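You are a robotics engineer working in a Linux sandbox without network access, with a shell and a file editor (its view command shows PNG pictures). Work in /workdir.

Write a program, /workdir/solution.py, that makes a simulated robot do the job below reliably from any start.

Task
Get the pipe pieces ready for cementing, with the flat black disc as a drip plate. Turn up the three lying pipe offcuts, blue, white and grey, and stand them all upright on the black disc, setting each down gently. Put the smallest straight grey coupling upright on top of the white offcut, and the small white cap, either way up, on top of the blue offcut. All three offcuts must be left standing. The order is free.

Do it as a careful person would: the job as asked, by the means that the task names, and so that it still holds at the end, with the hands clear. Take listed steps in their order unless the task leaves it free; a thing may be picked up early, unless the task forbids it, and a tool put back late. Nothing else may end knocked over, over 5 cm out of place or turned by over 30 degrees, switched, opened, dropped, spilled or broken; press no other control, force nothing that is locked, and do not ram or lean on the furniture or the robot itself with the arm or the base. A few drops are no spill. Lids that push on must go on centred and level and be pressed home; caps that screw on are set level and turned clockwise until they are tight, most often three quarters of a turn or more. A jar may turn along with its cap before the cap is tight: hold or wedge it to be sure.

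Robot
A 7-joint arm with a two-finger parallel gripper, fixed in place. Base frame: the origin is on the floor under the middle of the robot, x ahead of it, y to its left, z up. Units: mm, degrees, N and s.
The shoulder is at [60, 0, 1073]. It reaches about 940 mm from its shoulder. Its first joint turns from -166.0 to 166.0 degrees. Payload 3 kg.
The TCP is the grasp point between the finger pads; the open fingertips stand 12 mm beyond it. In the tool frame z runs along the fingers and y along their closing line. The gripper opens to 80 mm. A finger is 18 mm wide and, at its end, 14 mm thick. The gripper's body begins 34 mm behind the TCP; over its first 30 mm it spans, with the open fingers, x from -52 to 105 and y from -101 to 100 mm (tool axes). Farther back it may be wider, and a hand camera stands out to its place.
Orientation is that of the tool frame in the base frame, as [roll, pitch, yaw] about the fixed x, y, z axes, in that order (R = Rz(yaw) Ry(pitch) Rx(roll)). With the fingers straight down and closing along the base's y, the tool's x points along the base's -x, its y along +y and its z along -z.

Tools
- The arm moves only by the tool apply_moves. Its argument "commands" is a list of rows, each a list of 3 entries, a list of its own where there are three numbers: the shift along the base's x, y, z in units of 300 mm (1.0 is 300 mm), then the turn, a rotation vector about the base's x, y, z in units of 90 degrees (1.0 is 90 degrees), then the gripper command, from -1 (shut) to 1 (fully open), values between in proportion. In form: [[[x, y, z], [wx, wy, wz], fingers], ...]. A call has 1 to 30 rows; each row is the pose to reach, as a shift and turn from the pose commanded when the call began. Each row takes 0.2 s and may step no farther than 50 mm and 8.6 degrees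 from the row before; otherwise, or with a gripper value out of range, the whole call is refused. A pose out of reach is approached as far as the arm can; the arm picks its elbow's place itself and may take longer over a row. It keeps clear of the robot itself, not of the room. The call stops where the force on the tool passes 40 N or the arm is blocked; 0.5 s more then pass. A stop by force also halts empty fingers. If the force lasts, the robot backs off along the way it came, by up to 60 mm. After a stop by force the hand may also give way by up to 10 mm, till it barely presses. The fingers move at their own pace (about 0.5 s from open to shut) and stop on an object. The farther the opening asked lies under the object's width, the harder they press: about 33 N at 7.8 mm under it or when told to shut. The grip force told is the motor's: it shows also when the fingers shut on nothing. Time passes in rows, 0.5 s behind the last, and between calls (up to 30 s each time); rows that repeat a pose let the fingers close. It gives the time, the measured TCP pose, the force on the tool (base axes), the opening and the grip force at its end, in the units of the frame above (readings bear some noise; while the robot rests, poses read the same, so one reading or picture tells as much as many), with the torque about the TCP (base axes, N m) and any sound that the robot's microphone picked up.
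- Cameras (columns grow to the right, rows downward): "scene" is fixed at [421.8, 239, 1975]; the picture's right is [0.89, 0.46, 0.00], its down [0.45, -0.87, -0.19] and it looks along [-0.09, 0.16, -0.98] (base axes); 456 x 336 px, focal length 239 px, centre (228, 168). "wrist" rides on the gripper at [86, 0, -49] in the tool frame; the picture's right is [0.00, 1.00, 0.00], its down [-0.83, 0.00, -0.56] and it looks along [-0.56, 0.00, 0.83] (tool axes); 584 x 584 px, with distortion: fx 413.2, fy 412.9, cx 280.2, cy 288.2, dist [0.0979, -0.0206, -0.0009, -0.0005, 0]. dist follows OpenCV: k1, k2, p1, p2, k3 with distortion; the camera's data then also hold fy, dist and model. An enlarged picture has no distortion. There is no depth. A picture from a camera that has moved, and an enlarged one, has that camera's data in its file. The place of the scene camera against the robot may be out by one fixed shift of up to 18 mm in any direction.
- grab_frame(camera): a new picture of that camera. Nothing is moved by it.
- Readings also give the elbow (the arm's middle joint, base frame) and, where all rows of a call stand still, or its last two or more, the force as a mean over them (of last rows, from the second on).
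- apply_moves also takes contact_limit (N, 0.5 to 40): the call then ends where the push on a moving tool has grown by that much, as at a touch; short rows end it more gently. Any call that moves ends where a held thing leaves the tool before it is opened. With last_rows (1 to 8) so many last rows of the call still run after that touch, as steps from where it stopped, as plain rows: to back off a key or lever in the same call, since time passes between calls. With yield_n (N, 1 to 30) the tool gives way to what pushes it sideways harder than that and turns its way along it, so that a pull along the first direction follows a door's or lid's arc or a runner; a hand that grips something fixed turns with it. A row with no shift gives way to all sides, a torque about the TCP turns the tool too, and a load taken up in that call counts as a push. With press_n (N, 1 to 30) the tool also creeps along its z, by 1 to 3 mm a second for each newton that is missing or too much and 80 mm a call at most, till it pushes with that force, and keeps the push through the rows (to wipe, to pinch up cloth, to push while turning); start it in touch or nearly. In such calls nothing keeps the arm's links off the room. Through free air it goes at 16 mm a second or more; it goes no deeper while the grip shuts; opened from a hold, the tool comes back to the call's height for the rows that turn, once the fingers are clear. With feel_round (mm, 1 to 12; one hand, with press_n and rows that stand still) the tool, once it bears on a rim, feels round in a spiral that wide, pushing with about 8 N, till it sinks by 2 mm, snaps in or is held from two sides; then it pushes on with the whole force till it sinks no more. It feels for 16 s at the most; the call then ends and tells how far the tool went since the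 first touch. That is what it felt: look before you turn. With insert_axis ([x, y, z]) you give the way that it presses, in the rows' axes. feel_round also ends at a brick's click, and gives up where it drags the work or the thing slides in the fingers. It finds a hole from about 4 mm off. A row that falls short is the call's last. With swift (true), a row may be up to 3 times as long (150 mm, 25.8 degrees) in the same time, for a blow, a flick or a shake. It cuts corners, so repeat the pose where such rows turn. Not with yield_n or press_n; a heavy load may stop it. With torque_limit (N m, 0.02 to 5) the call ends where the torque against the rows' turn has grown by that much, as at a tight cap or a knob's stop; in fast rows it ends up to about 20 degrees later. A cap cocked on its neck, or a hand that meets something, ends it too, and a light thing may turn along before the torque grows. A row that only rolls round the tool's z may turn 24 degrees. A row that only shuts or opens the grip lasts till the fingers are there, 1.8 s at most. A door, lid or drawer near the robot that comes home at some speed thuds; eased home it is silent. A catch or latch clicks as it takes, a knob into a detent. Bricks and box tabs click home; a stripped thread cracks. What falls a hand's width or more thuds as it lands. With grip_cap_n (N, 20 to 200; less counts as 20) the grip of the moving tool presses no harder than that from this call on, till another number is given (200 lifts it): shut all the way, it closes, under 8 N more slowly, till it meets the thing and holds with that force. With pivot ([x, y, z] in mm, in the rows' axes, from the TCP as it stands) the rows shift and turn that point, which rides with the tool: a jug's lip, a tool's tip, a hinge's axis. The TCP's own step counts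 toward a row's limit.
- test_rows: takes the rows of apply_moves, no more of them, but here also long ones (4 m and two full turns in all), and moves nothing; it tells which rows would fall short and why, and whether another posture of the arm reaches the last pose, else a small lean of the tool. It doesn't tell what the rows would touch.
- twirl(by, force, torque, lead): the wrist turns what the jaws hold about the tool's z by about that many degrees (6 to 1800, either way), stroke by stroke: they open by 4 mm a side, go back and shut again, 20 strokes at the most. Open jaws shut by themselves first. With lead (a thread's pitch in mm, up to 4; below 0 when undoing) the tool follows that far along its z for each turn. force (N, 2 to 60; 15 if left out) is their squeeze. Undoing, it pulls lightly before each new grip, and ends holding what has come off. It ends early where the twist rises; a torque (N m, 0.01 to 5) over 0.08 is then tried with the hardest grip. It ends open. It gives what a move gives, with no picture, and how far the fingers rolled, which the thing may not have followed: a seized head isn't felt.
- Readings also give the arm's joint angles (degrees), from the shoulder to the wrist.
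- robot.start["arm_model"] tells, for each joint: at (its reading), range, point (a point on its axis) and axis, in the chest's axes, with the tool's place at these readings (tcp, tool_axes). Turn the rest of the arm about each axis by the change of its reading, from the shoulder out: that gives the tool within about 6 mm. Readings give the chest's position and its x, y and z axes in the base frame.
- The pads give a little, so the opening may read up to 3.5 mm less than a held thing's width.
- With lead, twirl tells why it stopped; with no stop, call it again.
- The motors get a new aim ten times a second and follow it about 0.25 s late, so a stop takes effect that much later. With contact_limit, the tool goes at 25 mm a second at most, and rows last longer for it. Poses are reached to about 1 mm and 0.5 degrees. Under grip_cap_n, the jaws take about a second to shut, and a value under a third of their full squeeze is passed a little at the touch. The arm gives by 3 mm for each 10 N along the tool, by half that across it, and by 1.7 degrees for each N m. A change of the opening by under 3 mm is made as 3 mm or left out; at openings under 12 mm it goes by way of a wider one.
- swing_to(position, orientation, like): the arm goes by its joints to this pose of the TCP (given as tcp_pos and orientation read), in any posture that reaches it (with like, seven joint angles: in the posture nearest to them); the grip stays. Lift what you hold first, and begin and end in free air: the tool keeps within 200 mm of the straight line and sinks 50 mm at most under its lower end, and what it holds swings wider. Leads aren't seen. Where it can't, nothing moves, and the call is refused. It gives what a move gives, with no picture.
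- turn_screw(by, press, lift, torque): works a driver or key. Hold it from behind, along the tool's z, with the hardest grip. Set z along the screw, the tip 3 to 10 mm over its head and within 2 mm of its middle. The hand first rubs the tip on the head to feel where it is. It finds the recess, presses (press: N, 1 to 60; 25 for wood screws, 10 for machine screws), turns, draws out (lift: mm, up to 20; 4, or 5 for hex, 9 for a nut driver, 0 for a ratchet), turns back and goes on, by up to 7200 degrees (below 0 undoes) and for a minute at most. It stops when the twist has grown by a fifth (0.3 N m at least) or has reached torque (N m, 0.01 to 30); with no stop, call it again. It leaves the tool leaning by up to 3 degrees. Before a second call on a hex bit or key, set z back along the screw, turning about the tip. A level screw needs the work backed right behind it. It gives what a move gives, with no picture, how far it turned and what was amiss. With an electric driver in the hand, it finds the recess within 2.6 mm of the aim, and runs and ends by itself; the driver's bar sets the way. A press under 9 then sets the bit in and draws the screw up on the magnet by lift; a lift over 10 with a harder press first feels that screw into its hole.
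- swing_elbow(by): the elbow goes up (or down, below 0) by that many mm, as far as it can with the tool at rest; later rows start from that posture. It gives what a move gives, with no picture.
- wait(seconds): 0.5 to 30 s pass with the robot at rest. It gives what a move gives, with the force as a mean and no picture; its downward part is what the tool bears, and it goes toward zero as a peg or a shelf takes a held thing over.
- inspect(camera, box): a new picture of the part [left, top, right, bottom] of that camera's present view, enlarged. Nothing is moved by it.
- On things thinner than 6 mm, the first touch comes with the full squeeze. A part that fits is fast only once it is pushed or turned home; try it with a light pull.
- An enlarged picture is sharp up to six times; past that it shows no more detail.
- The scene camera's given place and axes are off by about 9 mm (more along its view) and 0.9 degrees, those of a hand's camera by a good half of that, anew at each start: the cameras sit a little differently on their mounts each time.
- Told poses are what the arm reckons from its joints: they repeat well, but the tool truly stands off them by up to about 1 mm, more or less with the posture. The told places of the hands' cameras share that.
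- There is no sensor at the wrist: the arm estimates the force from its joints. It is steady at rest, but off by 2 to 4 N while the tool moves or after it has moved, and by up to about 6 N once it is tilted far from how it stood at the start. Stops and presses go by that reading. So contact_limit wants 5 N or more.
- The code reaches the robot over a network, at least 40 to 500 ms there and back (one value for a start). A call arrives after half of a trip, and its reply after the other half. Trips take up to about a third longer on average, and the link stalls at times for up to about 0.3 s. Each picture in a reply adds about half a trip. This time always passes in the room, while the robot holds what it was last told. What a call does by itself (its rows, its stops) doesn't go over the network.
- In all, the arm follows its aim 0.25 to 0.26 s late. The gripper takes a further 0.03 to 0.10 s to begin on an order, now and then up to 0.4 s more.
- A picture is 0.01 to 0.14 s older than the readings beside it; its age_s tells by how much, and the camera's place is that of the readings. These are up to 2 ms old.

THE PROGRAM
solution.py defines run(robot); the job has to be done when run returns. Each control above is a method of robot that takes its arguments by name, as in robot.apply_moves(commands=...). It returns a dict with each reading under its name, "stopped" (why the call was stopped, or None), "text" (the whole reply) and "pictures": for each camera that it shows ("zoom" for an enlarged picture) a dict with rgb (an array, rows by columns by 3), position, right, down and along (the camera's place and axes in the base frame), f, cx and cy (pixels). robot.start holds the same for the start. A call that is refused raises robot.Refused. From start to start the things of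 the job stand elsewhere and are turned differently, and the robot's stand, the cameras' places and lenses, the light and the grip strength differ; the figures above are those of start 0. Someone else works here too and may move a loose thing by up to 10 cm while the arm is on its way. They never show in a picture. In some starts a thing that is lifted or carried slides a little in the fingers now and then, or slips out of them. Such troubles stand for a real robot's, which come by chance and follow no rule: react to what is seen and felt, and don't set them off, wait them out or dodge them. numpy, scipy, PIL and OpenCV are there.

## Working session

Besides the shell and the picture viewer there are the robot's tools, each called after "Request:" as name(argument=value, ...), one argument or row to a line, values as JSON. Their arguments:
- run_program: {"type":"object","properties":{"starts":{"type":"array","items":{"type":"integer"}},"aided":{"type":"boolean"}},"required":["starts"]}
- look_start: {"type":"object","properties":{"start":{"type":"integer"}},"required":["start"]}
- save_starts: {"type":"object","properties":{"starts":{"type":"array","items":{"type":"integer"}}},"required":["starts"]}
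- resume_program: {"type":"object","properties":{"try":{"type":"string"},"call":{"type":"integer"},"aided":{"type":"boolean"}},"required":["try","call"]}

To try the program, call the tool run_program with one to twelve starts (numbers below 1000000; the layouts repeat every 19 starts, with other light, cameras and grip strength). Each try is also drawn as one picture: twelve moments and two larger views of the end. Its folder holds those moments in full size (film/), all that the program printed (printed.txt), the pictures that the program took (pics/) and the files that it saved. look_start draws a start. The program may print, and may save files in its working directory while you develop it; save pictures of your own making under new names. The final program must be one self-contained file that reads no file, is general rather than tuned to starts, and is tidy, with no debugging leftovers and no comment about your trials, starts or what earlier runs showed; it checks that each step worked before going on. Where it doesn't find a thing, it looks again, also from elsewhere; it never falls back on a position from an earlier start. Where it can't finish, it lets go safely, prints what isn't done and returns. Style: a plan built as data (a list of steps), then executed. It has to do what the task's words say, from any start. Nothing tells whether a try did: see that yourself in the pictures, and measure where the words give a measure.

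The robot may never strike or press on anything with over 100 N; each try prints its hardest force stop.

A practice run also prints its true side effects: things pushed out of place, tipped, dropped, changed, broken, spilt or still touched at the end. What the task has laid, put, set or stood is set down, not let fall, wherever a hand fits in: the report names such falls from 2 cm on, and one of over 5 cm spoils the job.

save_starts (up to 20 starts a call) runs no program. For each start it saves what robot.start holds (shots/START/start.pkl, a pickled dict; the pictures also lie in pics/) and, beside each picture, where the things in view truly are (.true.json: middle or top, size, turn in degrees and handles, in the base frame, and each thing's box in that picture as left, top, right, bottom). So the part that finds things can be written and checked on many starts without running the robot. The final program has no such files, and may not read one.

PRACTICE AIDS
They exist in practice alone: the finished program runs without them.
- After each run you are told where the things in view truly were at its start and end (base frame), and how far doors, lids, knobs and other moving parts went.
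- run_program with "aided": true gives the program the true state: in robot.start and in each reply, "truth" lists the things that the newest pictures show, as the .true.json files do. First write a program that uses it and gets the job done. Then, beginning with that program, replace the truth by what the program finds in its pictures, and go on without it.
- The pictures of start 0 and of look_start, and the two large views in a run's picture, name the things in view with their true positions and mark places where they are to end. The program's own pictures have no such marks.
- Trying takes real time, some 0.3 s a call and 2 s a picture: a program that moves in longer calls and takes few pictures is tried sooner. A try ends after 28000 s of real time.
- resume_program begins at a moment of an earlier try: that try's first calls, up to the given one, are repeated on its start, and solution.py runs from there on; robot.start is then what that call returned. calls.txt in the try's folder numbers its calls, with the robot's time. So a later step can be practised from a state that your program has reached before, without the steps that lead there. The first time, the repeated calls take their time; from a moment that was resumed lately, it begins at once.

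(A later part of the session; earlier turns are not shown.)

View /tmp/scenes_a.png

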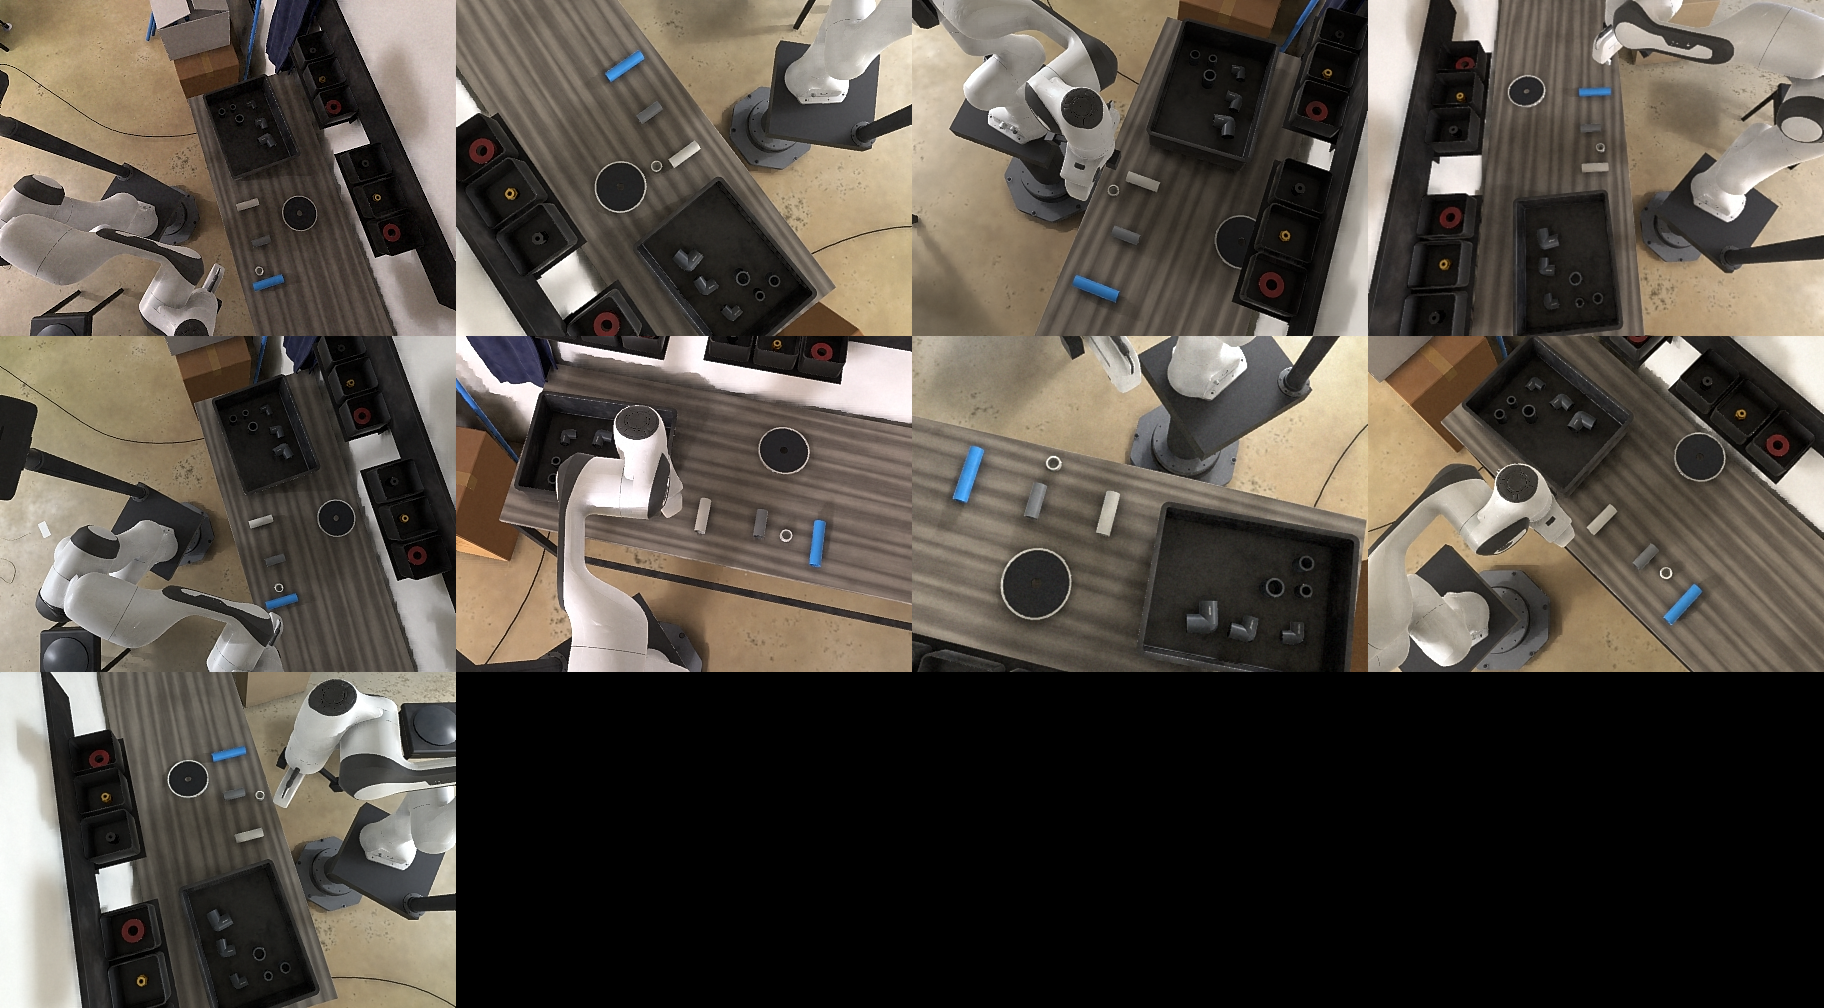

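View /tmp/scenes_b.png

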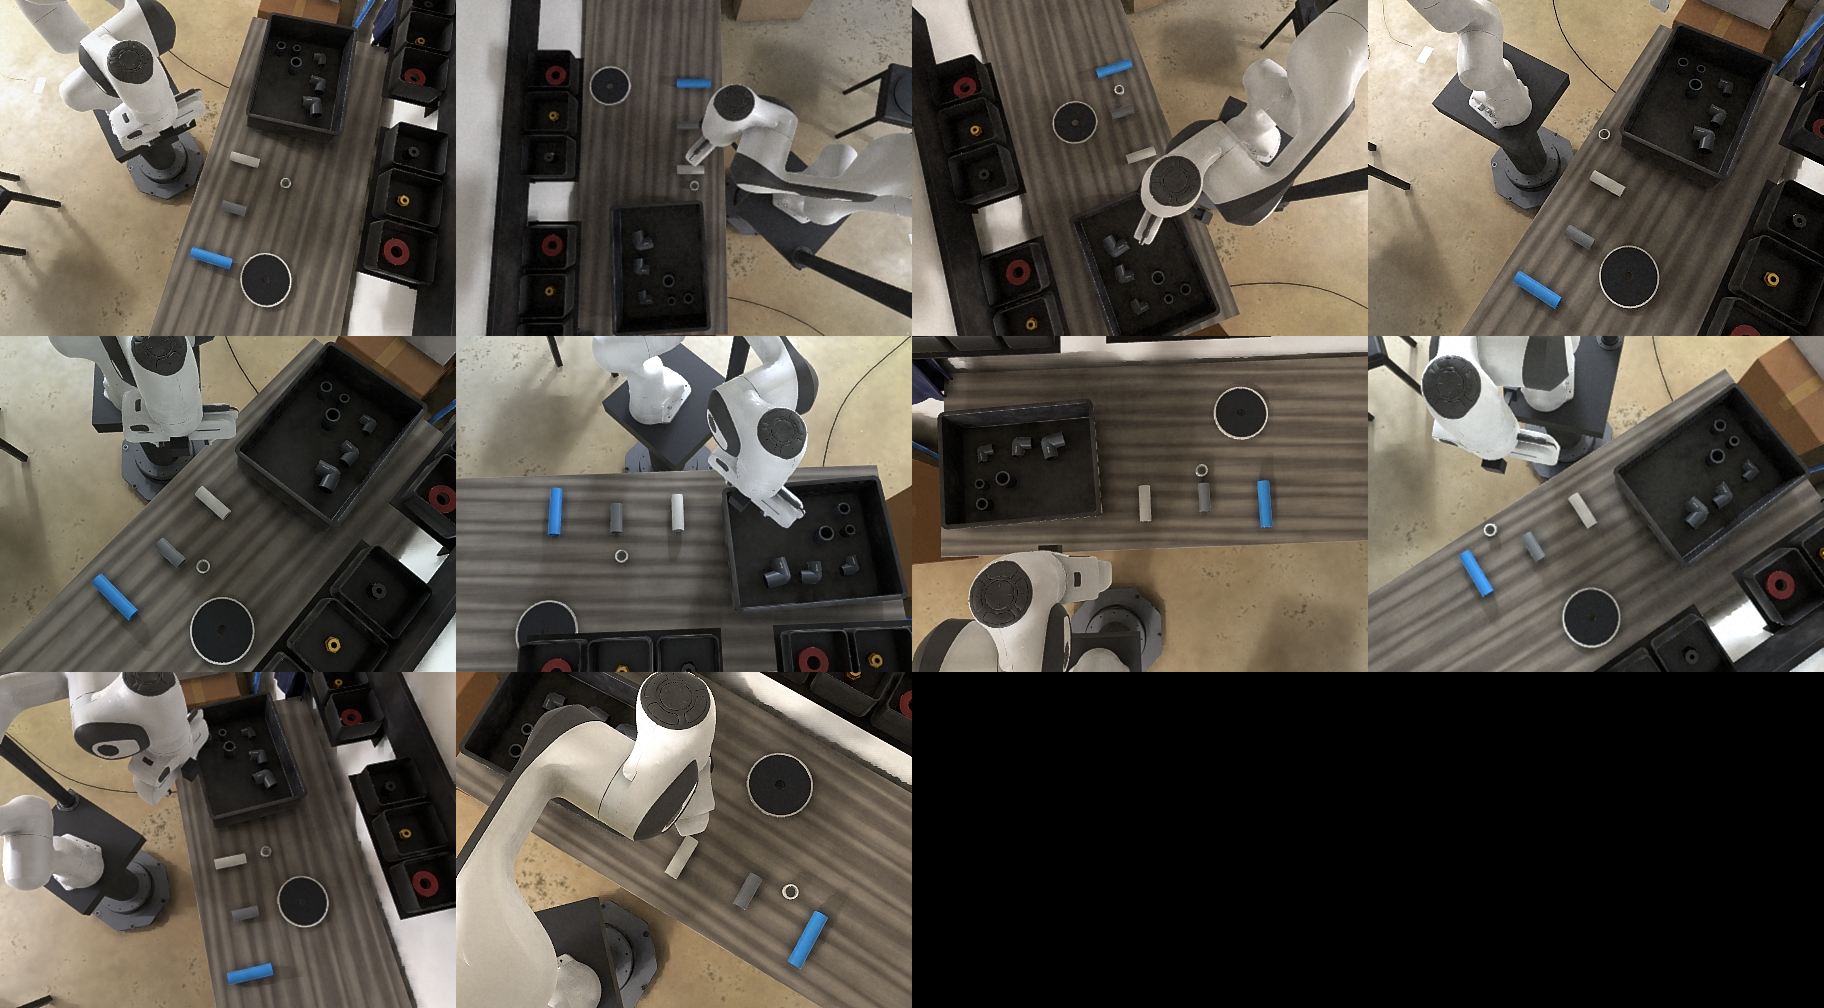

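```bash
cd /workdir; python3 -c "
from PIL import Image
import pickle
W=Image.new('RGB',(390*5,390*4))
for i,s in enumerate(range(19)):
    d=pickle.load(open(f'shots/{s}/start.pkl','rb'))
    W.paste(Image.fromarray(d['pictures']['wrist']['rgb']).resize((390,390)),((i%5)*390,(i//5)*390))
W.save(f'/tmp/wrists.png')
for s in range(19):
    d=pickle.load(open(f'shots/{s}/start.pkl','rb'))
    p=d['pictures']['wrist'];print(s,p['rgb'].shape,p['f'],p['cx'],p['cy'],p.get('dist'),p['position']-d['tcp_pos'],p['along'],d['pictures']['scene']['rgb'].shape, d['pictures']['scene'].get('dist'))
"
```

```text
0 (584, 584, 3) 413.2 280.2 288.2 [ 0.0979 -0.0206 -0.0009 -0.0005  0.    ] [-85.9  -1.1  49.1] [ 0.5627  0.0009 -0.8266] (336, 456, 3) None
1 (584, 584, 3) 413.2 280.2 288.2 [ 0.0979 -0.0206 -0.0009 -0.0005  0.    ] [-85.   -0.3  49.2] [ 0.561   0.0017 -0.8278] (336, 456, 3) None
2 (584, 584, 3) 413.2 280.2 288.2 [ 0.0979 -0.0206 -0.0009 -0.0005  0.    ] [-86.1  -0.6  49.2] [ 0.5624  0.002  -0.8268] (336, 456, 3) None
3 (584, 584, 3) 413.2 280.2 288.2 [ 0.0979 -0.0206 -0.0009 -0.0005  0.    ] [-86.5   0.7  49.2] [ 5.631e-01  1.000e-04 -8.265e-01] (336, 456, 3) None
4 (584, 584, 3) 413.2 280.2 288.2 [ 0.0979 -0.0206 -0.0009 -0.0005  0.    ] [-86.8  -0.2  49.2] [ 5.608e-01 -5.000e-04 -8.280e-01] (336, 456, 3) None
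5 (584, 584, 3) 413.2 280.2 288.2 [ 0.0979 -0.0206 -0.0009 -0.0005  0.    ] [-86.2  -1.   49. ] [ 5.622e-01  7.000e-04 -8.270e-01] (336, 456, 3) None
6 (584, 584, 3) 413.2 280.2 288.2 [ 0.0979 -0.0206 -0.0009 -0.0005  0.    ] [-86.5  -0.4  49.2] [ 5.620e-01 -2.000e-04 -8.272e-01] (336, 456, 3) None
7 (584, 584, 3) 413.2 280.2 288.2 [ 0.0979 -0.0206 -0.0009 -0.0005  0.    ] [-85.5  -0.9  49.1] [ 5.636e-01 -2.000e-04 -8.261e-01] (336, 456, 3) None
8 (584, 584, 3) 413.2 280.2 288.2 [ 0.0979 -0.0206 -0.0009 -0.0005  0.    ] [-87.8   0.2  48.1] [ 0.5628  0.001  -0.8266] (336, 456, 3) None
9 (584, 584, 3) 413.2 280.2 288.2 [ 0.0979 -0.0206 -0.0009 -0.0005  0.    ] [-85.8  -0.7  49.1] [ 0.5609 -0.0018 -0.8279] (336, 456, 3) None
10 (584, 584, 3) 413.2 280.2 288.2 [ 0.0979 -0.0206 -0.0009 -0.0005  0.    ] [-86.4  -0.7  48.8] [ 5.623e-01 -8.000e-04 -8.269e-01] (336, 456, 3) None
11 (584, 584, 3) 413.2 280.2 288.2 [ 0.0979 -0.0206 -0.0009 -0.0005  0.    ] [-85.7   0.8  49.1] [ 0.5636 -0.     -0.826 ] (336, 456, 3) None
12 (584, 584, 3) 413.2 280.2 288.2 [ 0.0979 -0.0206 -0.0009 -0.0005  0.    ] [-86.9  -0.5  49.2] [ 5.623e-01  3.000e-04 -8.270e-01] (336, 456, 3) None
13 (584, 584, 3) 413.2 280.2 288.2 [ 0.0979 -0.0206 -0.0009 -0.0005  0.    ] [-85.4  -0.7  49. ] [ 5.623e-01  1.000e-04 -8.269e-01] (336, 456, 3) None
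14 (584, 584, 3) 413.2 280.2 288.2 [ 0.0979 -0.0206 -0.0009 -0.0005  0.    ] [-86.8   0.   48.8] [ 0.5616 -0.0019 -0.8274] (336, 456, 3) None
15 (584, 584, 3) 413.2 280.2 288.2 [ 0.0979 -0.0206 -0.0009 -0.0005  0.    ] [-85.9  -0.7  49. ] [ 0.5623 -0.001  -0.827 ] (336, 456, 3) None
16 (584, 584, 3) 413.2 280.2 288.2 [ 0.0979 -0.0206 -0.0009 -0.0005  0.    ] [-85.1   0.2  49.1] [ 5.620e-01 -6.000e-04 -8.271e-01] (336, 456, 3) None
17 (584, 584, 3) 413.2 280.2 288.2 [ 0.0979 -0.0206 -0.0009 -0.0005  0.    ] [-85.2   0.4  49.1] [ 5.613e-01 -2.000e-04 -8.276e-01] (336, 456, 3) None
18 (584, 584, 3) 413.2 280.2 288.2 [ 0.0979 -0.0206 -0.0009 -0.0005  0.    ] [-90.8  -0.6  45.4] [ 5.628e-01 -8.000e-04 -8.266e-01] (336, 456, 3) None
```

View /tmp/wrists.png

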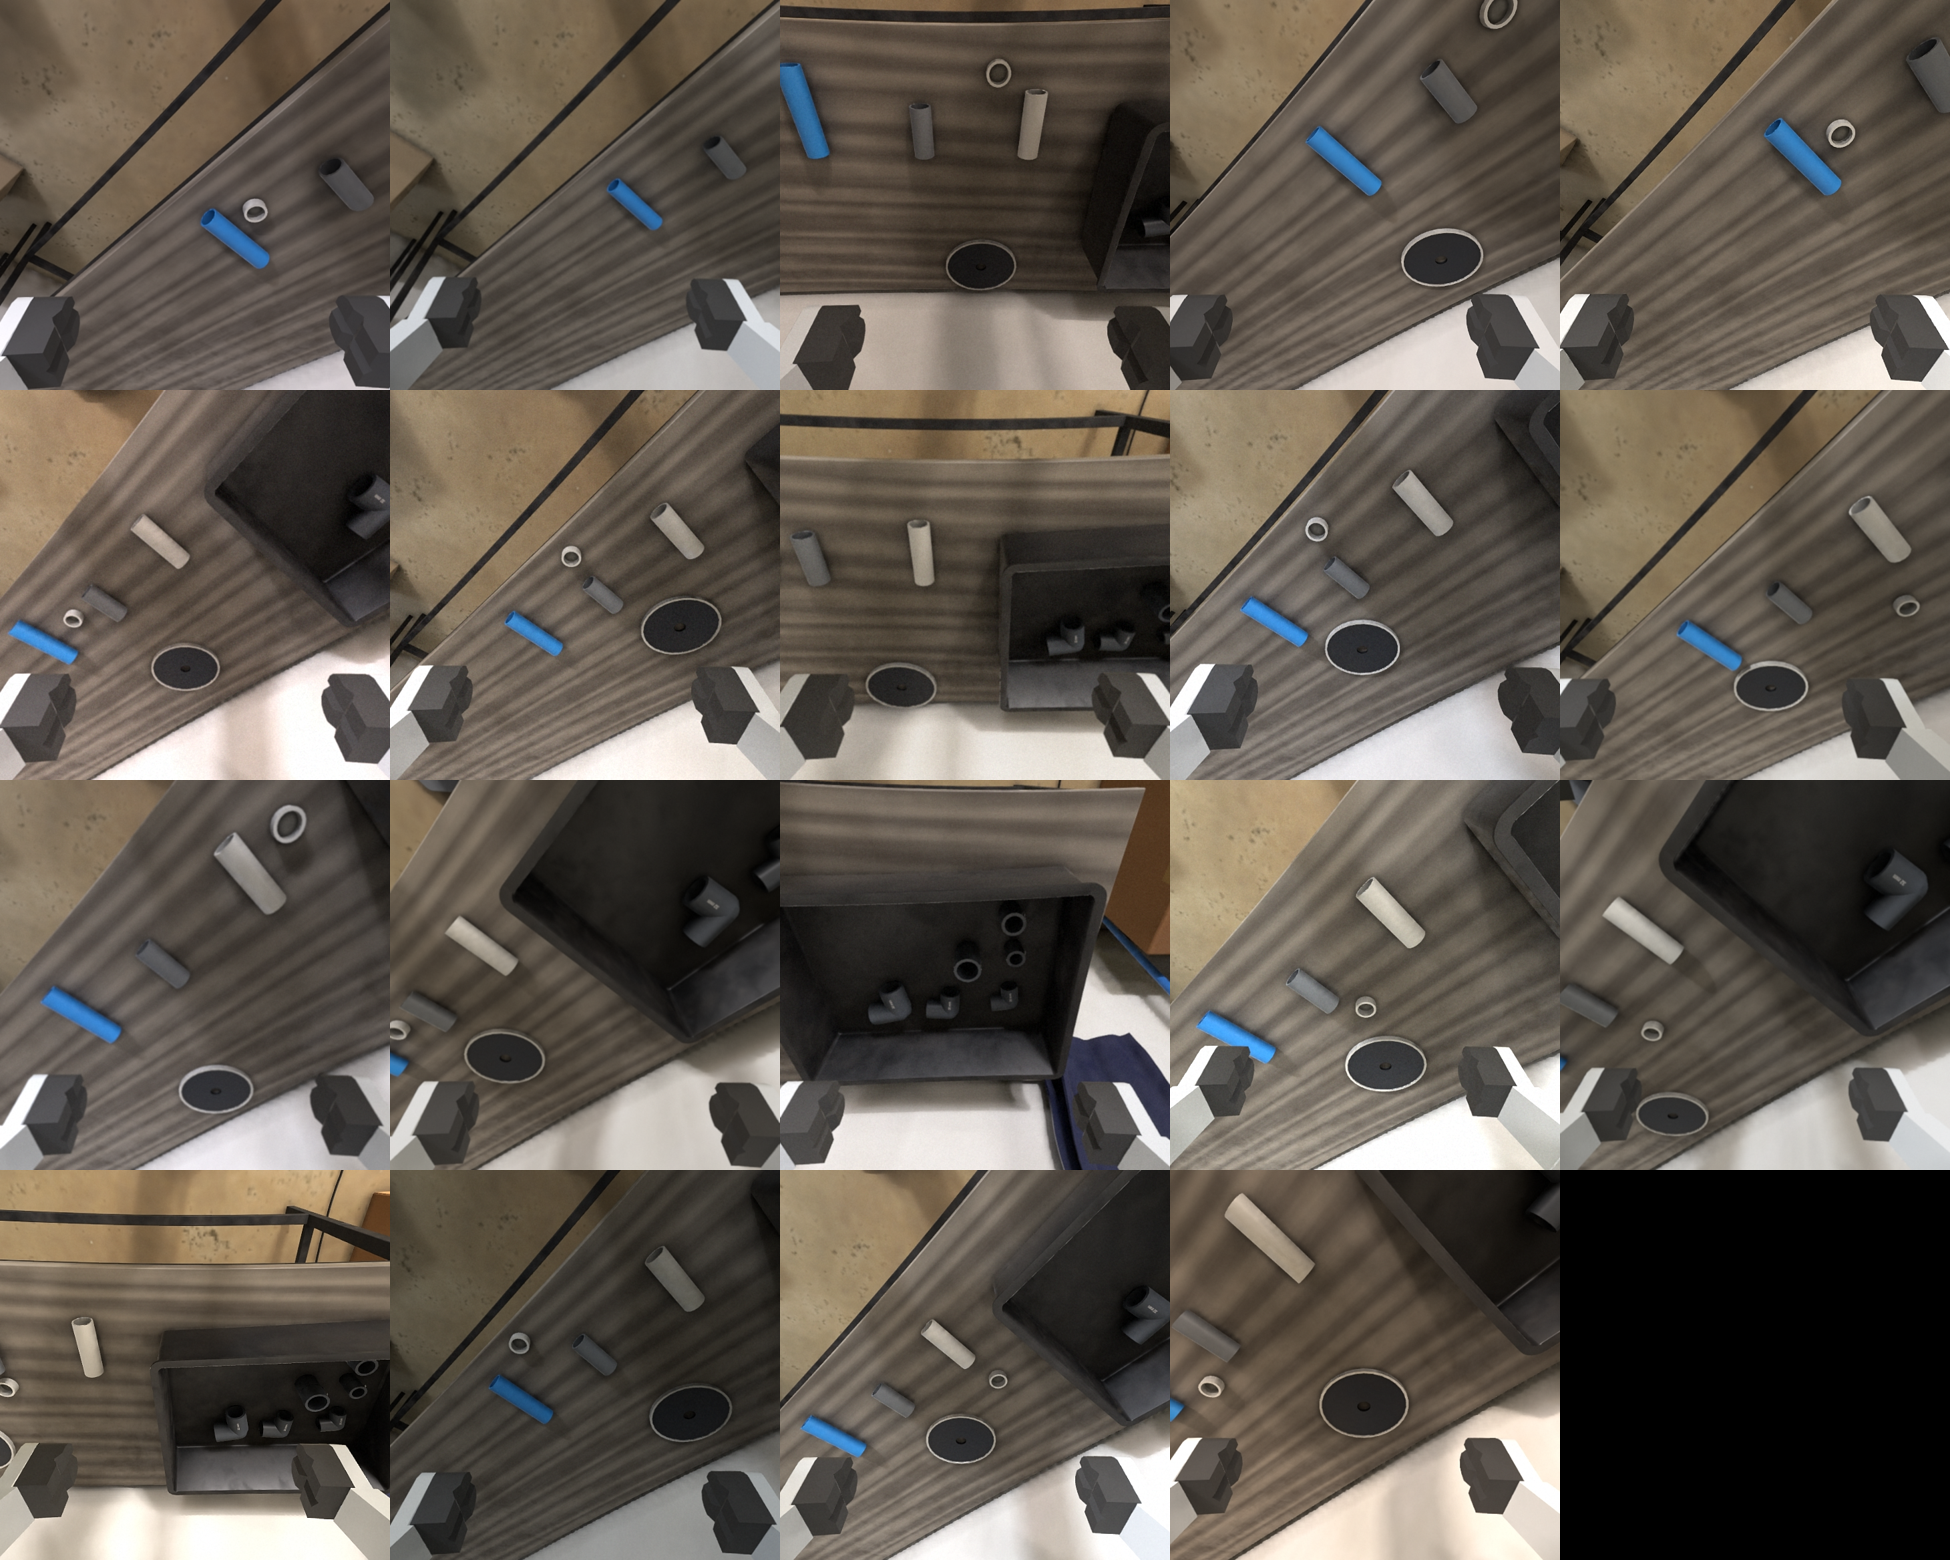

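```bash
cd /workdir; cat > /tmp/bf.py <<'E'
import pickle,json,numpy as np
for s in range(19):
    T=json.load(open(f'shots/{s}/pics/000_scene.true.json'))['things']
    w=[t for t in T if t['size'][2]==100 and t['name']=='pipe offcut'][0]
    a=np.radians(w['yaw']+90); R=np.array([[np.cos(a),np.sin(a)],[-np.sin(a),np.cos(a)]])
    f=lambda p:(R@(np.array(p[:2])-w['centre'][:2])+[510,-110]).round()
    d=[t for t in T if t['name']=='reactor disc'][0];c=[t for t in T if t['name']=='end cap'][0]
    print(s,'yaw',w['yaw']+90,'robot',f([0,0]),'disc',f(d['centre']),'reach',round(np.hypot(d['centre'][0]-60,d['centre'][1])),'cap',f(c['centre']))
E
python3 /tmp/bf.py
cat > solution.py <<'E'
import numpy as np, pickle
from scipy.spatial.transform import Rotation as Rot
def pose(r): return np.array(r['tcp_pos'],float), Rot.from_euler('xyz',r['orientation'],degrees=True)
def run(robot):
    st={'r':robot.start,'g':1.0}
    def go(p,R,g=None):
        if g is not None: st['g']=g
        p0,R0=pose(st['r']); dp=np.array(p)-p0; w=(R*R0.inv()).as_rotvec(degrees=True)
        n=int(max(np.linalg.norm(dp)/40,np.linalg.norm(w)/7.5,1))+1
        rows=[[list(dp*k/n/300),list(w*k/n/90),st['g']] for k in range(1,n+1)]
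        r=robot.apply_moves(commands=rows); st['r']=r
        print('GO',p,'->',r['text'],list(r['pictures']),[k for k in r]); return r
    def tool(az,tilt,flip=False):
        R=Rot.from_euler('z',az,degrees=True)*Rot.from_euler('y',-tilt,degrees=True)*Rot.from_euler('xyz',[180,0,180],degrees=True)
        return R*Rot.from_euler('z',180,degrees=True) if flip else R
    def zoom_at(P,half,cam='scene'):
        c=robot.start['pictures']['scene']; d=np.array(P)-c['position']
        u=c['cx']+c['f']*d@c['right']/(d@c['along']); v=c['cy']+c['f']*d@c['down']/(d@c['along'])
        r=robot.inspect(camera='scene',box=[int(u-half),int(v-half),int(u+half),int(v+half)])
        print(r['text'],{k:(v if k!='rgb' else v.shape) for k,v in r['pictures']['zoom'].items()})
    zoom_at([684,-300,866],40); zoom_at([581,351,900],60)
    go([500,250,1150],tool(0,-20)); 
    go([560,340,1060],tool(0,-20))
    r=robot.inspect(camera='wrist',box=[142,142,442,442]);print(r['text'],{k:(v if k!='rgb' else v.shape) for k,v in r['pictures']['zoom'].items()})
    go([500,0,1100],tool(0,-20))
    go([440,19,950],tool(0,-30))
    go([520,-110,950],tool(0,-30))
    go([690,-300,980],tool(0,-20))
    go([500,-200,1200],tool(0,0))
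    c=robot.start['pictures']['scene']
    P=np.array([540,-200,1350.]); y=P-c['position']; y/=np.linalg.norm(y)
    z=np.array([1.,0,0]); z-=y*(z@y); z/=np.linalg.norm(z)
    R=Rot.from_matrix(np.c_[np.cross(y,z),y,z])
    r=robot.swing_to(position=list(P),orientation=list(R.as_euler('xyz',degrees=True))); st['r']=r; print(r['text'])
    zoom_at(P-70*z,95)
    go(P,R*Rot.from_euler('z',90,degrees=True)); zoom_at(P-70*z,105)
    print(robot.test_rows(commands=[[[2,0,0],[0,0,0],1]]))
E
```

```text
0 yaw 45.0 robot [-50.   0.] disc [ 725. -213.] reach 752 cap [ 474. -395.]
1 yaw 45.0 robot [-50. -51.] disc [ 727. -146.] reach 737 cap [ 601. -132.]
2 yaw 0.0 robot [0. 0.] disc [ 844. -178.] reach 804 cap [ 436. -166.]
3 yaw 45.0 robot [ 0. -0.] disc [ 786. -478.] reach 861 cap [ 486. -193.]
4 yaw 45.0 robot [  0. -50.] disc [ 821. -186.] reach 784 cap [ 502. -394.]
5 yaw 45.0 robot [ 0. -0.] disc [ 769. -316.] reach 776 cap [ 501. -360.]
6 yaw 45.0 robot [ 0. 51.] disc [ 700. -228.] reach 699 cap [ 422. -264.]
7 yaw 0.0 robot [-50.   0.] disc [ 864. -189.] reach 875 cap [ 528. -355.]
8 yaw 45.0 robot [-50.  50.] disc [ 673. -392.] reach 789 cap [ 427. -251.]
9 yaw 45.0 robot [ 0. -0.] disc [ 676. -463.] reach 760 cap [ 663. -150.]
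10 yaw 45.0 robot [50.  0.] disc [ 824. -444.] reach 834 cap [497. -48.]
11 yaw 45.0 robot [ 50. -50.] disc [ 690. -302.] reach 634 cap [ 504. -365.]
12 yaw 0.0 robot [0. 0.] disc [ 684. -300.] reach 692 cap [425.  19.]
13 yaw 45.0 robot [ 0. 51.] disc [ 745. -328.] reach 779 cap [ 605. -248.]
14 yaw 45.0 robot [  50. -150.] disc [ 813. -458.] reach 768 cap [ 625. -266.]
15 yaw 0.0 robot [-50.  50.] disc [ 768. -403.] reach 883 cap [ 600. -277.]
16 yaw 45.0 robot [50. 50.] disc [ 768. -249.] reach 722 cap [ 414. -356.]
17 yaw 45.0 robot [-50.  50.] disc [ 706. -280.] reach 769 cap [ 631. -102.]
18 yaw 45.0 robot [50.  0.] disc [ 782. -223.] reach 712 cap [ 570. -365.]
```

Request:
run_program(
  starts=[12],
  aided=true,
)

```text
start 12: the program ran to its end; ended at 21 s after 15 calls; force stops 0; side effects: black tray was pushed out of place; picture: runs/002_start12/film.png
truly, at the start (base frame, mm): pipe offcut middle [510.0, -110.0, 875.0], turned -90.0 degrees; reactor disc middle [684.0, -300.0, 863.0], turned 41.0 degrees; pipe coupling middle [581.0, 351.0, 884.0], turned 179.0 degrees; pipe offcut middle [520.0, -280.0, 875.0], turned -90.0 degrees; pipe offcut middle [495.0, -450.0, 875.0], turned -90.0 degrees; end cap middle [425.0, 19.0, 868.0], turned 79.0 degrees; pipe coupling middle [523.0, 340.0, 887.0], turned -166.0 degrees; pipe coupling middle [591.0, 279.0, 892.0], turned -176.0 degrees; parts tray middle [620.0, 220.0, 915.0], turned -177.0 degrees; pipe elbow middle [674.0, 344.0, 877.0], turned -171.0 degrees; pipe elbow middle [688.0, 238.0, 880.0], turned 177.0 degrees; pipe elbow middle [686.0, 145.0, 883.0], turned -167.0 degrees; small parts bin middle [875.0, 230.0, 1200.0], turned -180.0 degrees; small parts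 bin middle [875.0, 120.0, 1200.0], turned -180.0 degrees; thread tape middle [875.0, 120.0, 1182.0], turned 124.0 degrees
truly, at the end (base frame, mm): pipe offcut middle [509.0, -123.0, 875.0], turned -105.0 degrees; reactor disc middle [684.0, -300.0, 863.0], turned 41.0 degrees; pipe coupling middle [645.0, 165.0, 884.0], turned -164.0 degrees; pipe offcut middle [520.0, -280.0, 875.0], turned -90.0 degrees; pipe offcut middle [495.0, -450.0, 875.0], turned -90.0 degrees; end cap middle [425.0, 19.0, 868.0], turned 79.0 degrees; small parts bin middle [875.0, -210.0, 1230.0], turned -180.0 degrees; flare nut middle [875.0, -210.0, 1214.0], turned 56.0 degrees; small parts bin middle [875.0, -100.0, 1230.0], turned -180.0 degrees; cable gland middle [875.0, -100.0, 1219.0], turned 123.0 degrees; small parts bin middle [875.0, -320.0, 1230.0], turned -180.0 degrees; thread tape middle [875.0, -320.0, 1212.0], turned -64.0 degrees
of", 'chest position', 'chest axes', 'hardest press of base, trunk or arm so far', 'stops so far', 'truth', 'pictures']
1.60 times; it has an f, cx and cy of its own {'position': array([ 626.8, -364.2, 1832.2]), 'right': array([0.8597, 0.5108, 0.    ]), 'down': array([ 0.4834, -0.8136, -0.323 ]), 'along': array([-0.165 ,  0.2777, -0.9464]), 'f': 561.0, 'cx': 285.6, 'cy': 227.2, 'age_s': 0.049, 'rgb': (336, 456, 3)}
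{'stopped': None, 'text': 'would fall short: row 1 (row 1: the arm is stretched; short by 204.0 mm and 0.0 degrees; no clear posture reaches the last pose from here)', 'would fall short': 'row 1 (row 1: the arm is stretched; short by 204.0 mm and 0.0 degrees; no clear posture reaches the last pose from here)', 'truth': [{'name': 'pipe offcut', 'centre': [509.0, -123.0, 875.0], 'size': [32.0, 30.0, 100.0], 'yaw': -105.0, 'tilt': 90, 'foot_top_z': [860.0, 890.0]}, {'name': 'reactor disc', 'centre': [684.0, -300.0, 863.0], 'size': [150.0, 143.0, 6.0], 'yaw': 41.0, 'tilt': 0, 'foot_top_z': [860.0, 866.0]}, {'name': 'pipe coupling', 'centre': [645.0, 165.0, 884.0], 'size': [28.0, 27.0, 39.0], 'yaw': -164.0, 'tilt': 0, 'foot_top_z': [864.0, 903.0]}, {'name': 'pipe offcut', 'centre': [520.0, -280.0, 875.0], 'size': [32.0, 30.0, 80.0], 'yaw': -90.0, 'tilt': 90, 'foot_top_z': [860.0, 890.0]}, {'name': 'pipe offcut', 'centre': [495.0, -450.0, 875.0], 'size': [32.0, 30.0, 130.0], 'yaw': -90.0, 'tilt': 90, 'foot_top_z': [860.0, 890.0]}, {'name': 'end cap', 'centre': [425.0, 19.0, 868.0], 'size': [34.0, 34.0, 16.0], 'yaw': 79.0, 'tilt': 0, 'foot_top_z': [860.0, 876.0]}, {'name': 'small parts bin', 'centre': [875.0, -210.0, 1230.0], 'size': [110.0, 100.0, 60.0], 'yaw': -180.0, 'tilt': 0, 'foot_top_z': [1200.0, 1260.0]}, {'name': 'flare nut', 'centre': [875.0, -210.0, 1214.0], 'size': [25.0, 24.0, 20.0], 'yaw': 56.0, 'tilt': 0, 'foot_top_z': [1204.0, 1224.0]}, {'name': 'small parts bin', 'centre': [875.0, -100.0, 1230.0], 'size': [110.0, 100.0, 60.0], 'yaw': -180.0, 'tilt': 0, 'foot_top_z': [1200.0, 1260.0]}, {'name': 'cable gland', 'centre': [875.0, -100.0, 1219.0], 'size': [29.0, 28.0, 30.0], 'yaw': 123.0, 'tilt': 0, 'foot_top_z': [1204.0, 1234.0]}, {'name': 'small parts bin', 'centre':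 [875.0, -320.0, 1230.0], 'size': [110.0, 100.0, 60.0], 'yaw': -180.0, 'tilt': 0, 'foot_top_z': [1200.0, 1260.0]}, {'name': 'thread tape', 'centre': [875.0, -320.0, 1212.0], 'size': [52.0, 49.0, 16.0], 'yaw': -64.0, 'tilt': 0, 'foot_top_z': [1204.0, 1220.0]}], 'pictures': {}}
```

```bash
cd /workdir; ls runs/002_start12 runs/002_start12/pics | head -70; cat runs/002_start12/calls.txt | cut -c1-200; head -c 2500 runs/002_start12/printed.txt
```

```text
runs/002_start12:
calls.txt
film
film.png
pics
printed.txt
solution.py

runs/002_start12/pics:
000_scene.json
000_scene.png
000_wrist.json
000_wrist.png
001_zoom.json
001_zoom.png
002_zoom.json
002_zoom.png
005_zoom.json
005_zoom.png
015_zoom.json
015_zoom.png
017_zoom.json
017_zoom.png
1 0.1 s inspect
2 0.2 s inspect
3 1.4 s apply_moves
4 2.9 s apply_moves
5 2.9 s inspect
6 5.3 s apply_moves
7 6.9 s apply_moves
8 8.3 s apply_moves
9 11.2 s apply_moves
10 13.5 s apply_moves
11 17.7 s swing_to
12 17.7 s inspect
13 21.0 s apply_moves
14 21.0 s inspect
15 21.1 s test_rows
4.20 times; it has an f, cx and cy of its own {'position': array([ 626.8, -364.2, 1832.2]), 'right': array([0.8597, 0.5108, 0.    ]), 'down': array([ 0.4834, -0.8136, -0.323 ]), 'along': array([-0.165 ,  0.2777, -0.9464]), 'f': 1472.7, 'cx': 97.8, 'cy': -289.8, 'age_s': 0.029, 'rgb': (336, 456, 3)}
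2.80 times; it has an f, cx and cy of its own {'position': array([ 626.8, -364.2, 1832.2]), 'right': array([0.8597, 0.5108, 0.    ]), 'down': array([ 0.4834, -0.8136, -0.323 ]), 'along': array([-0.165 ,  0.2777, -0.9464]), 'f': 981.8, 'cx': -63.2, 'cy': 442.4, 'age_s': 0.039, 'rgb': (336, 456, 3)}
GO [500, 250, 1150] -> time_s: 1.4
tcp_pos: [499.5, 249.9, 1150.4]
orientation: [179.7, -19.9, -179.6]
force: [0.9, -1.5, 1.3]
ft_torque: [0.16, 0.02, 0.02]
grip_width: 80.0
grip_force: 0.1
joint angles: [29.7, 1.7, -3.8, 102.5, 8.8, 93.8, 24.7]
elbow: [142.1, 40.9, 1386.1]
joints allow a turn about the tool's z of: [90.0, -230.0]
chest position: [0.0, 0.1, 1072.9]
chest axes: [[1.0, -0.0001, 0.0001], [0.0001, 1.0, 0.0001], [-0.0001, -0.0001, 1.0]] [] ['stopped', 'text', 'time_s', 'tcp_pos', 'orientation', 'force', 'ft_torque', 'grip_width', 'grip_force', 'joint angles', 'elbow', "joints allow a turn about the tool's z of", 'chest position', 'chest axes', 'truth', 'pictures']
GO [560, 340, 1060] -> time_s: 2.9
tcp_pos: [561.2, 340.4, 1059.5]
orientation: [-179.9, -20.2, 179.7]
force: [-2.3, -0.9, 0.0]
ft_torque: [0.09, -0.33, 0.02]
grip_width: 80.0
grip_force: 0.1
joint angles: [31.8, 21.6, -1.2, 88.6, 10.6, 87.3, 28.7]
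elbow: [225.0, 99.9, 1336.0]
joints allow a turn about the tool's z of: [90.0, -280.0]
chest position: [0.2, 0.3, 1072.9]
chest axes: [[1.0, 0.0001, -0.0001], [-0.0001, 1.0, -0.0001], [0.0001, 0.0001, 1.0]] [] ['stopped', 'text', 'time_s', 'tcp_pos', 'orientation', 'force', 'ft_torque', 'grip_width', 'grip_force', 'joint angles', 'elbow', "joints allow a turn about the tool's z of", 'chest position', 'chest axes', 'truth', 'pictures']
1.97 times; it has an f, cx and cy of its own {'position': array([ 496.4,  340.5, 1135.1]), 'right': array([ 0.0043,  1.    , -0.0015]), 'down': array([ 0.9704, -0.0038,  0.2414]), 'along': array([ 0.2414, -0.0026, -0.9704]), 'f': 813.7, 'cx': 269.3, 'cy': 284.4, 'age_s': 0.057, 'rgb': (584, 584, 3)}
GO [500, 0, 1100] -> time_s: 5.3
tcp_pos: [499.0, -0.7, 1099.8]
orientation: [-180.0, -19.8, 179.8]
force: [0.2, -0.7, 1.3]
ft_torque: [0.11, -0.05, 0.03]
grip_width: 80.0
grip_force: 0.0
joint angles: [14.8, -7.8, -14.2, 120.
```

```bash
cd /workdir; python3 -c "
from PIL import Image
W=Image.new('RGB',(1824,1344))
for i,n in enumerate(['001','002','015','017']):
    W.paste(Image.open(f'runs/002_start12/pics/{n}_zoom.png').resize((912,672),Image.BICUBIC),((i%2)*912,(i//2)*672))
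W.save('/tmp/a.png')"; grep -n -E "^(GO|tcp_pos|orient|force|hardest|stops|time_s|joint ang)" runs/002_start12/printed.txt | cut -c1-160 | tail -42
```

```text
29:tcp_pos: [499.0, -0.7, 1099.8]
30:orientation: [-180.0, -19.8, 179.8]
31:force: [0.2, -0.7, 1.3]
35:joint angles: [14.8, -7.8, -14.2, 120.4, -1.5, 87.0, 1.6]
40:GO [440, 19, 950] -> time_s: 6.9
41:tcp_pos: [442.8, 18.9, 955.1]
42:orientation: [-180.0, -28.5, 180.0]
43:force: [-0.9, -4.3, 17.9]
47:joint angles: [15.1, -1.5, -12.8, 136.2, 0.8, 73.7, 2.0]
52:GO [520, -110, 950] -> time_s: 8.3
53:tcp_pos: [520.6, -108.9, 954.8]
54:orientation: [179.9, -28.2, -179.5]
55:force: [-5.5, 2.5, 25.3]
59:joint angles: [10.4, 12.9, -22.5, 118.6, -1.3, 77.0, -12.7]
64:GO [690, -300, 980] -> time_s: 11.2
65:tcp_pos: [655.5, -278.4, 966.2]
66:orientation: [-179.9, -24.4, -180.0]
67:force: [0.4, -1.4, 2.0]
71:joint angles: [-6.7, 42.7, -22.9, 72.0, 4.4, 89.9, -27.9]
77:hardest press of base, trunk or arm so far: 37 N
78:stops so far: 1
80:GO [500, -200, 1200] -> time_s: 13.5
81:tcp_pos: [499.5, -200.1, 1200.0]
82:orientation: [-180.0, -0.1, 180.0]
83:force: [0.2, -0.4, -1.2]
87:joint angles: [1.1, -15.4, -22.5, 115.1, -6.0, 79.4, -19.5]
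92:hardest press of base, trunk or arm so far: 37 N
93:stops so far: 1 [] ['stopped', 'text', 'time_s', 'tcp_pos', 'orientation', 'force', 'ft_torque', 'grip_width', 'grip_force', 'joint angles', 'elbow', "joints
94:time_s: 17.7
95:tcp_pos: [539.8, -200.2, 1350.2]
96:orientation: [-99.6, 18.6, -89.8]
97:force: [0.7, -0.4, -1.6]
101:joint angles: [-47.7, -33.1, 16.3, 132.6, 97.6, 38.4, -166.6]
105:hardest press of base, trunk or arm so far: 37 N
106:stops so far: 1
108:GO [ 540. -200. 1350.] -> time_s: 21.0
109:tcp_pos: [540.2, -199.5, 1349.9]
110:orientation: [115.8, 68.4, 117.3]
111:force: [-0.3, 0.2, -0.2]
115:joint angles: [-42.7, -32.4, 13.0, 132.6, 96.3, 35.6, -76.1]
120:hardest press of base, trunk or arm so far: 37 N
121:stops so far: 1 [] ['stopped', 'text', 'time_s', 'tcp_pos', 'orientation', 'force', 'ft_torque', 'grip_width', 'grip_force', 'joint angles', 'elbow', "joint
```

View /tmp/a.png

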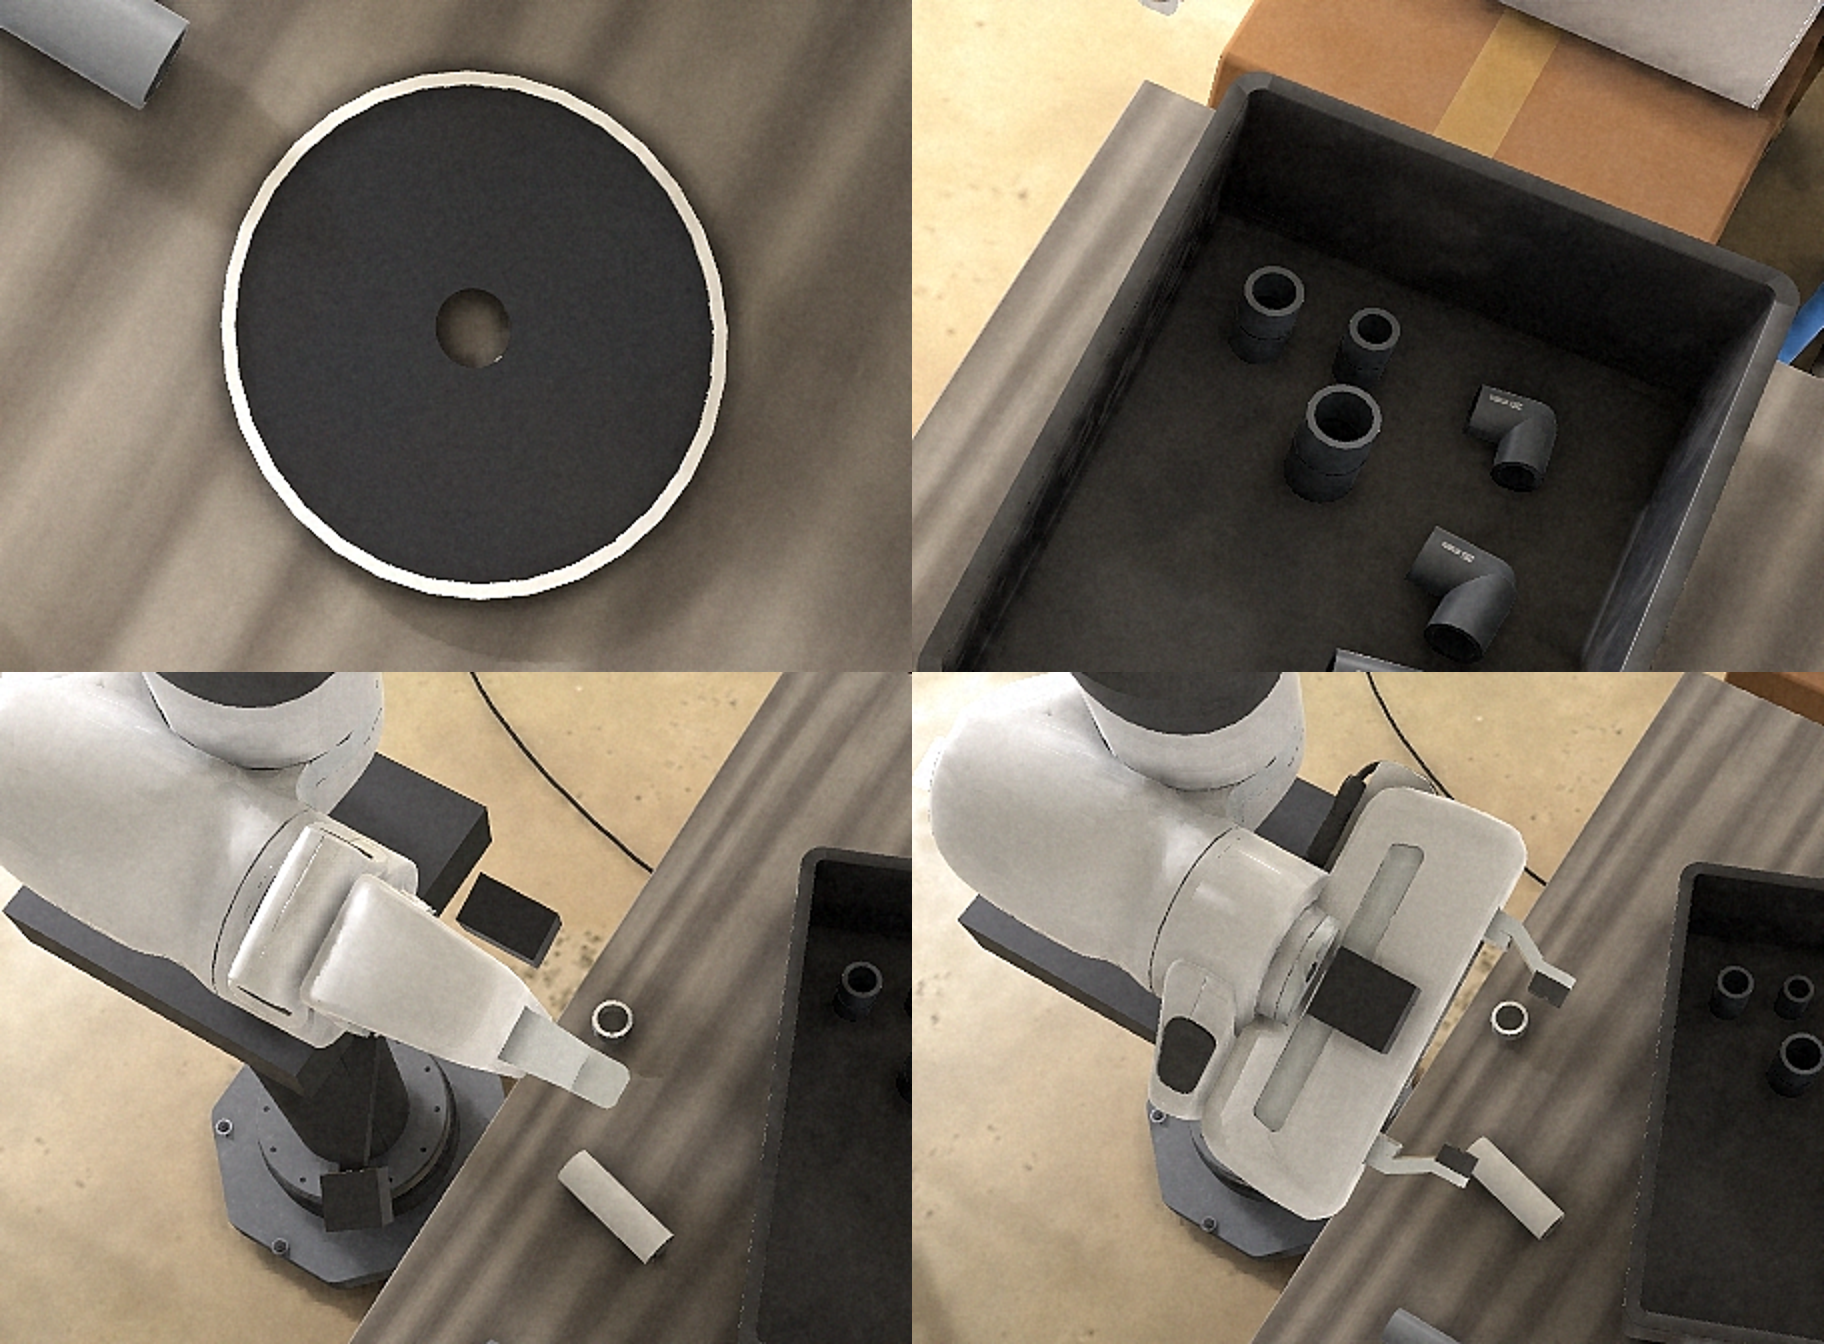

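View /workdir/runs/002_start12/pics/005_zoom.png

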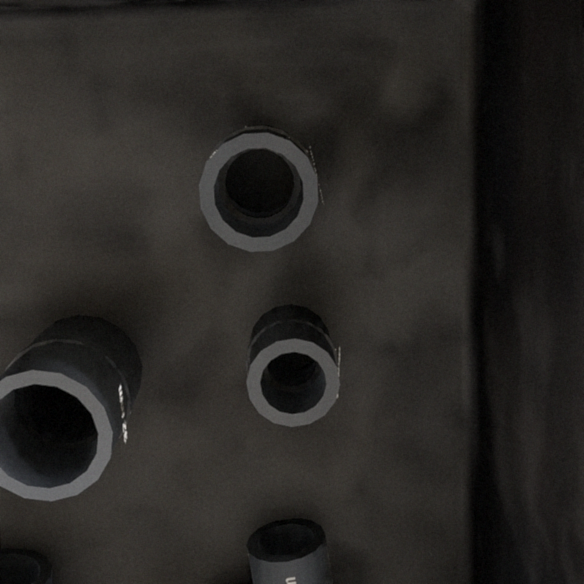

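```bash
cd /workdir; cat > /tmp/hand.py <<'E'
import json,numpy as np,cv2
from scipy.spatial.transform import Rotation as Rot
out=[]
for n,p,o,ax in (('015',[539.8,-200.2,1350.2],[-99.6,18.6,-89.8],0),('017',[540.2,-199.5,1349.9],[115.8,68.4,117.3],1)):
    c=json.load(open(f'runs/002_start12/pics/{n}_zoom.json')); im=cv2.imread(f'runs/002_start12/pics/{n}_zoom.png')
    R=Rot.from_euler('xyz',o,degrees=True).as_matrix()
    s=3; a,b=np.meshgrid(np.arange(-150,150,1/s),np.arange(-260,40,1/s))
    P=np.zeros(a.shape+(3,));P[...,ax]=a;P[...,2]=b
    d=P@R.T+p-np.array(c['position']); z=d@c['along']
    u=c['cx']+c['f']*(d@c['right'])/z; v=c['cy']+c['f']*(d@c['down'])/z
    w=cv2.remap(im,u.astype('f4'),v.astype('f4'),cv2.INTER_CUBIC)
    for k in range(-140,150,20):
        cv2.line(w,((k+150)*s,0),((k+150)*s,900),(0,255,0) if k==0 else (255,150,0),1); cv2.putText(w,str(k),((k+150)*s,12),0,.4,(0,0,255))
    for k in range(-240,40,20):
        cv2.line(w,(0,(k+260)*s),(900,(k+260)*s),(0,255,0) if k==0 else (255,150,0),1); cv2.putText(w,str(k),(0,(k+260)*s),0,.4,(0,0,255))
    out.append(w)
cv2.imwrite('/tmp/a.png',np.hstack(out))
E
python3 /tmp/hand.py
```

```text
(no output)
```

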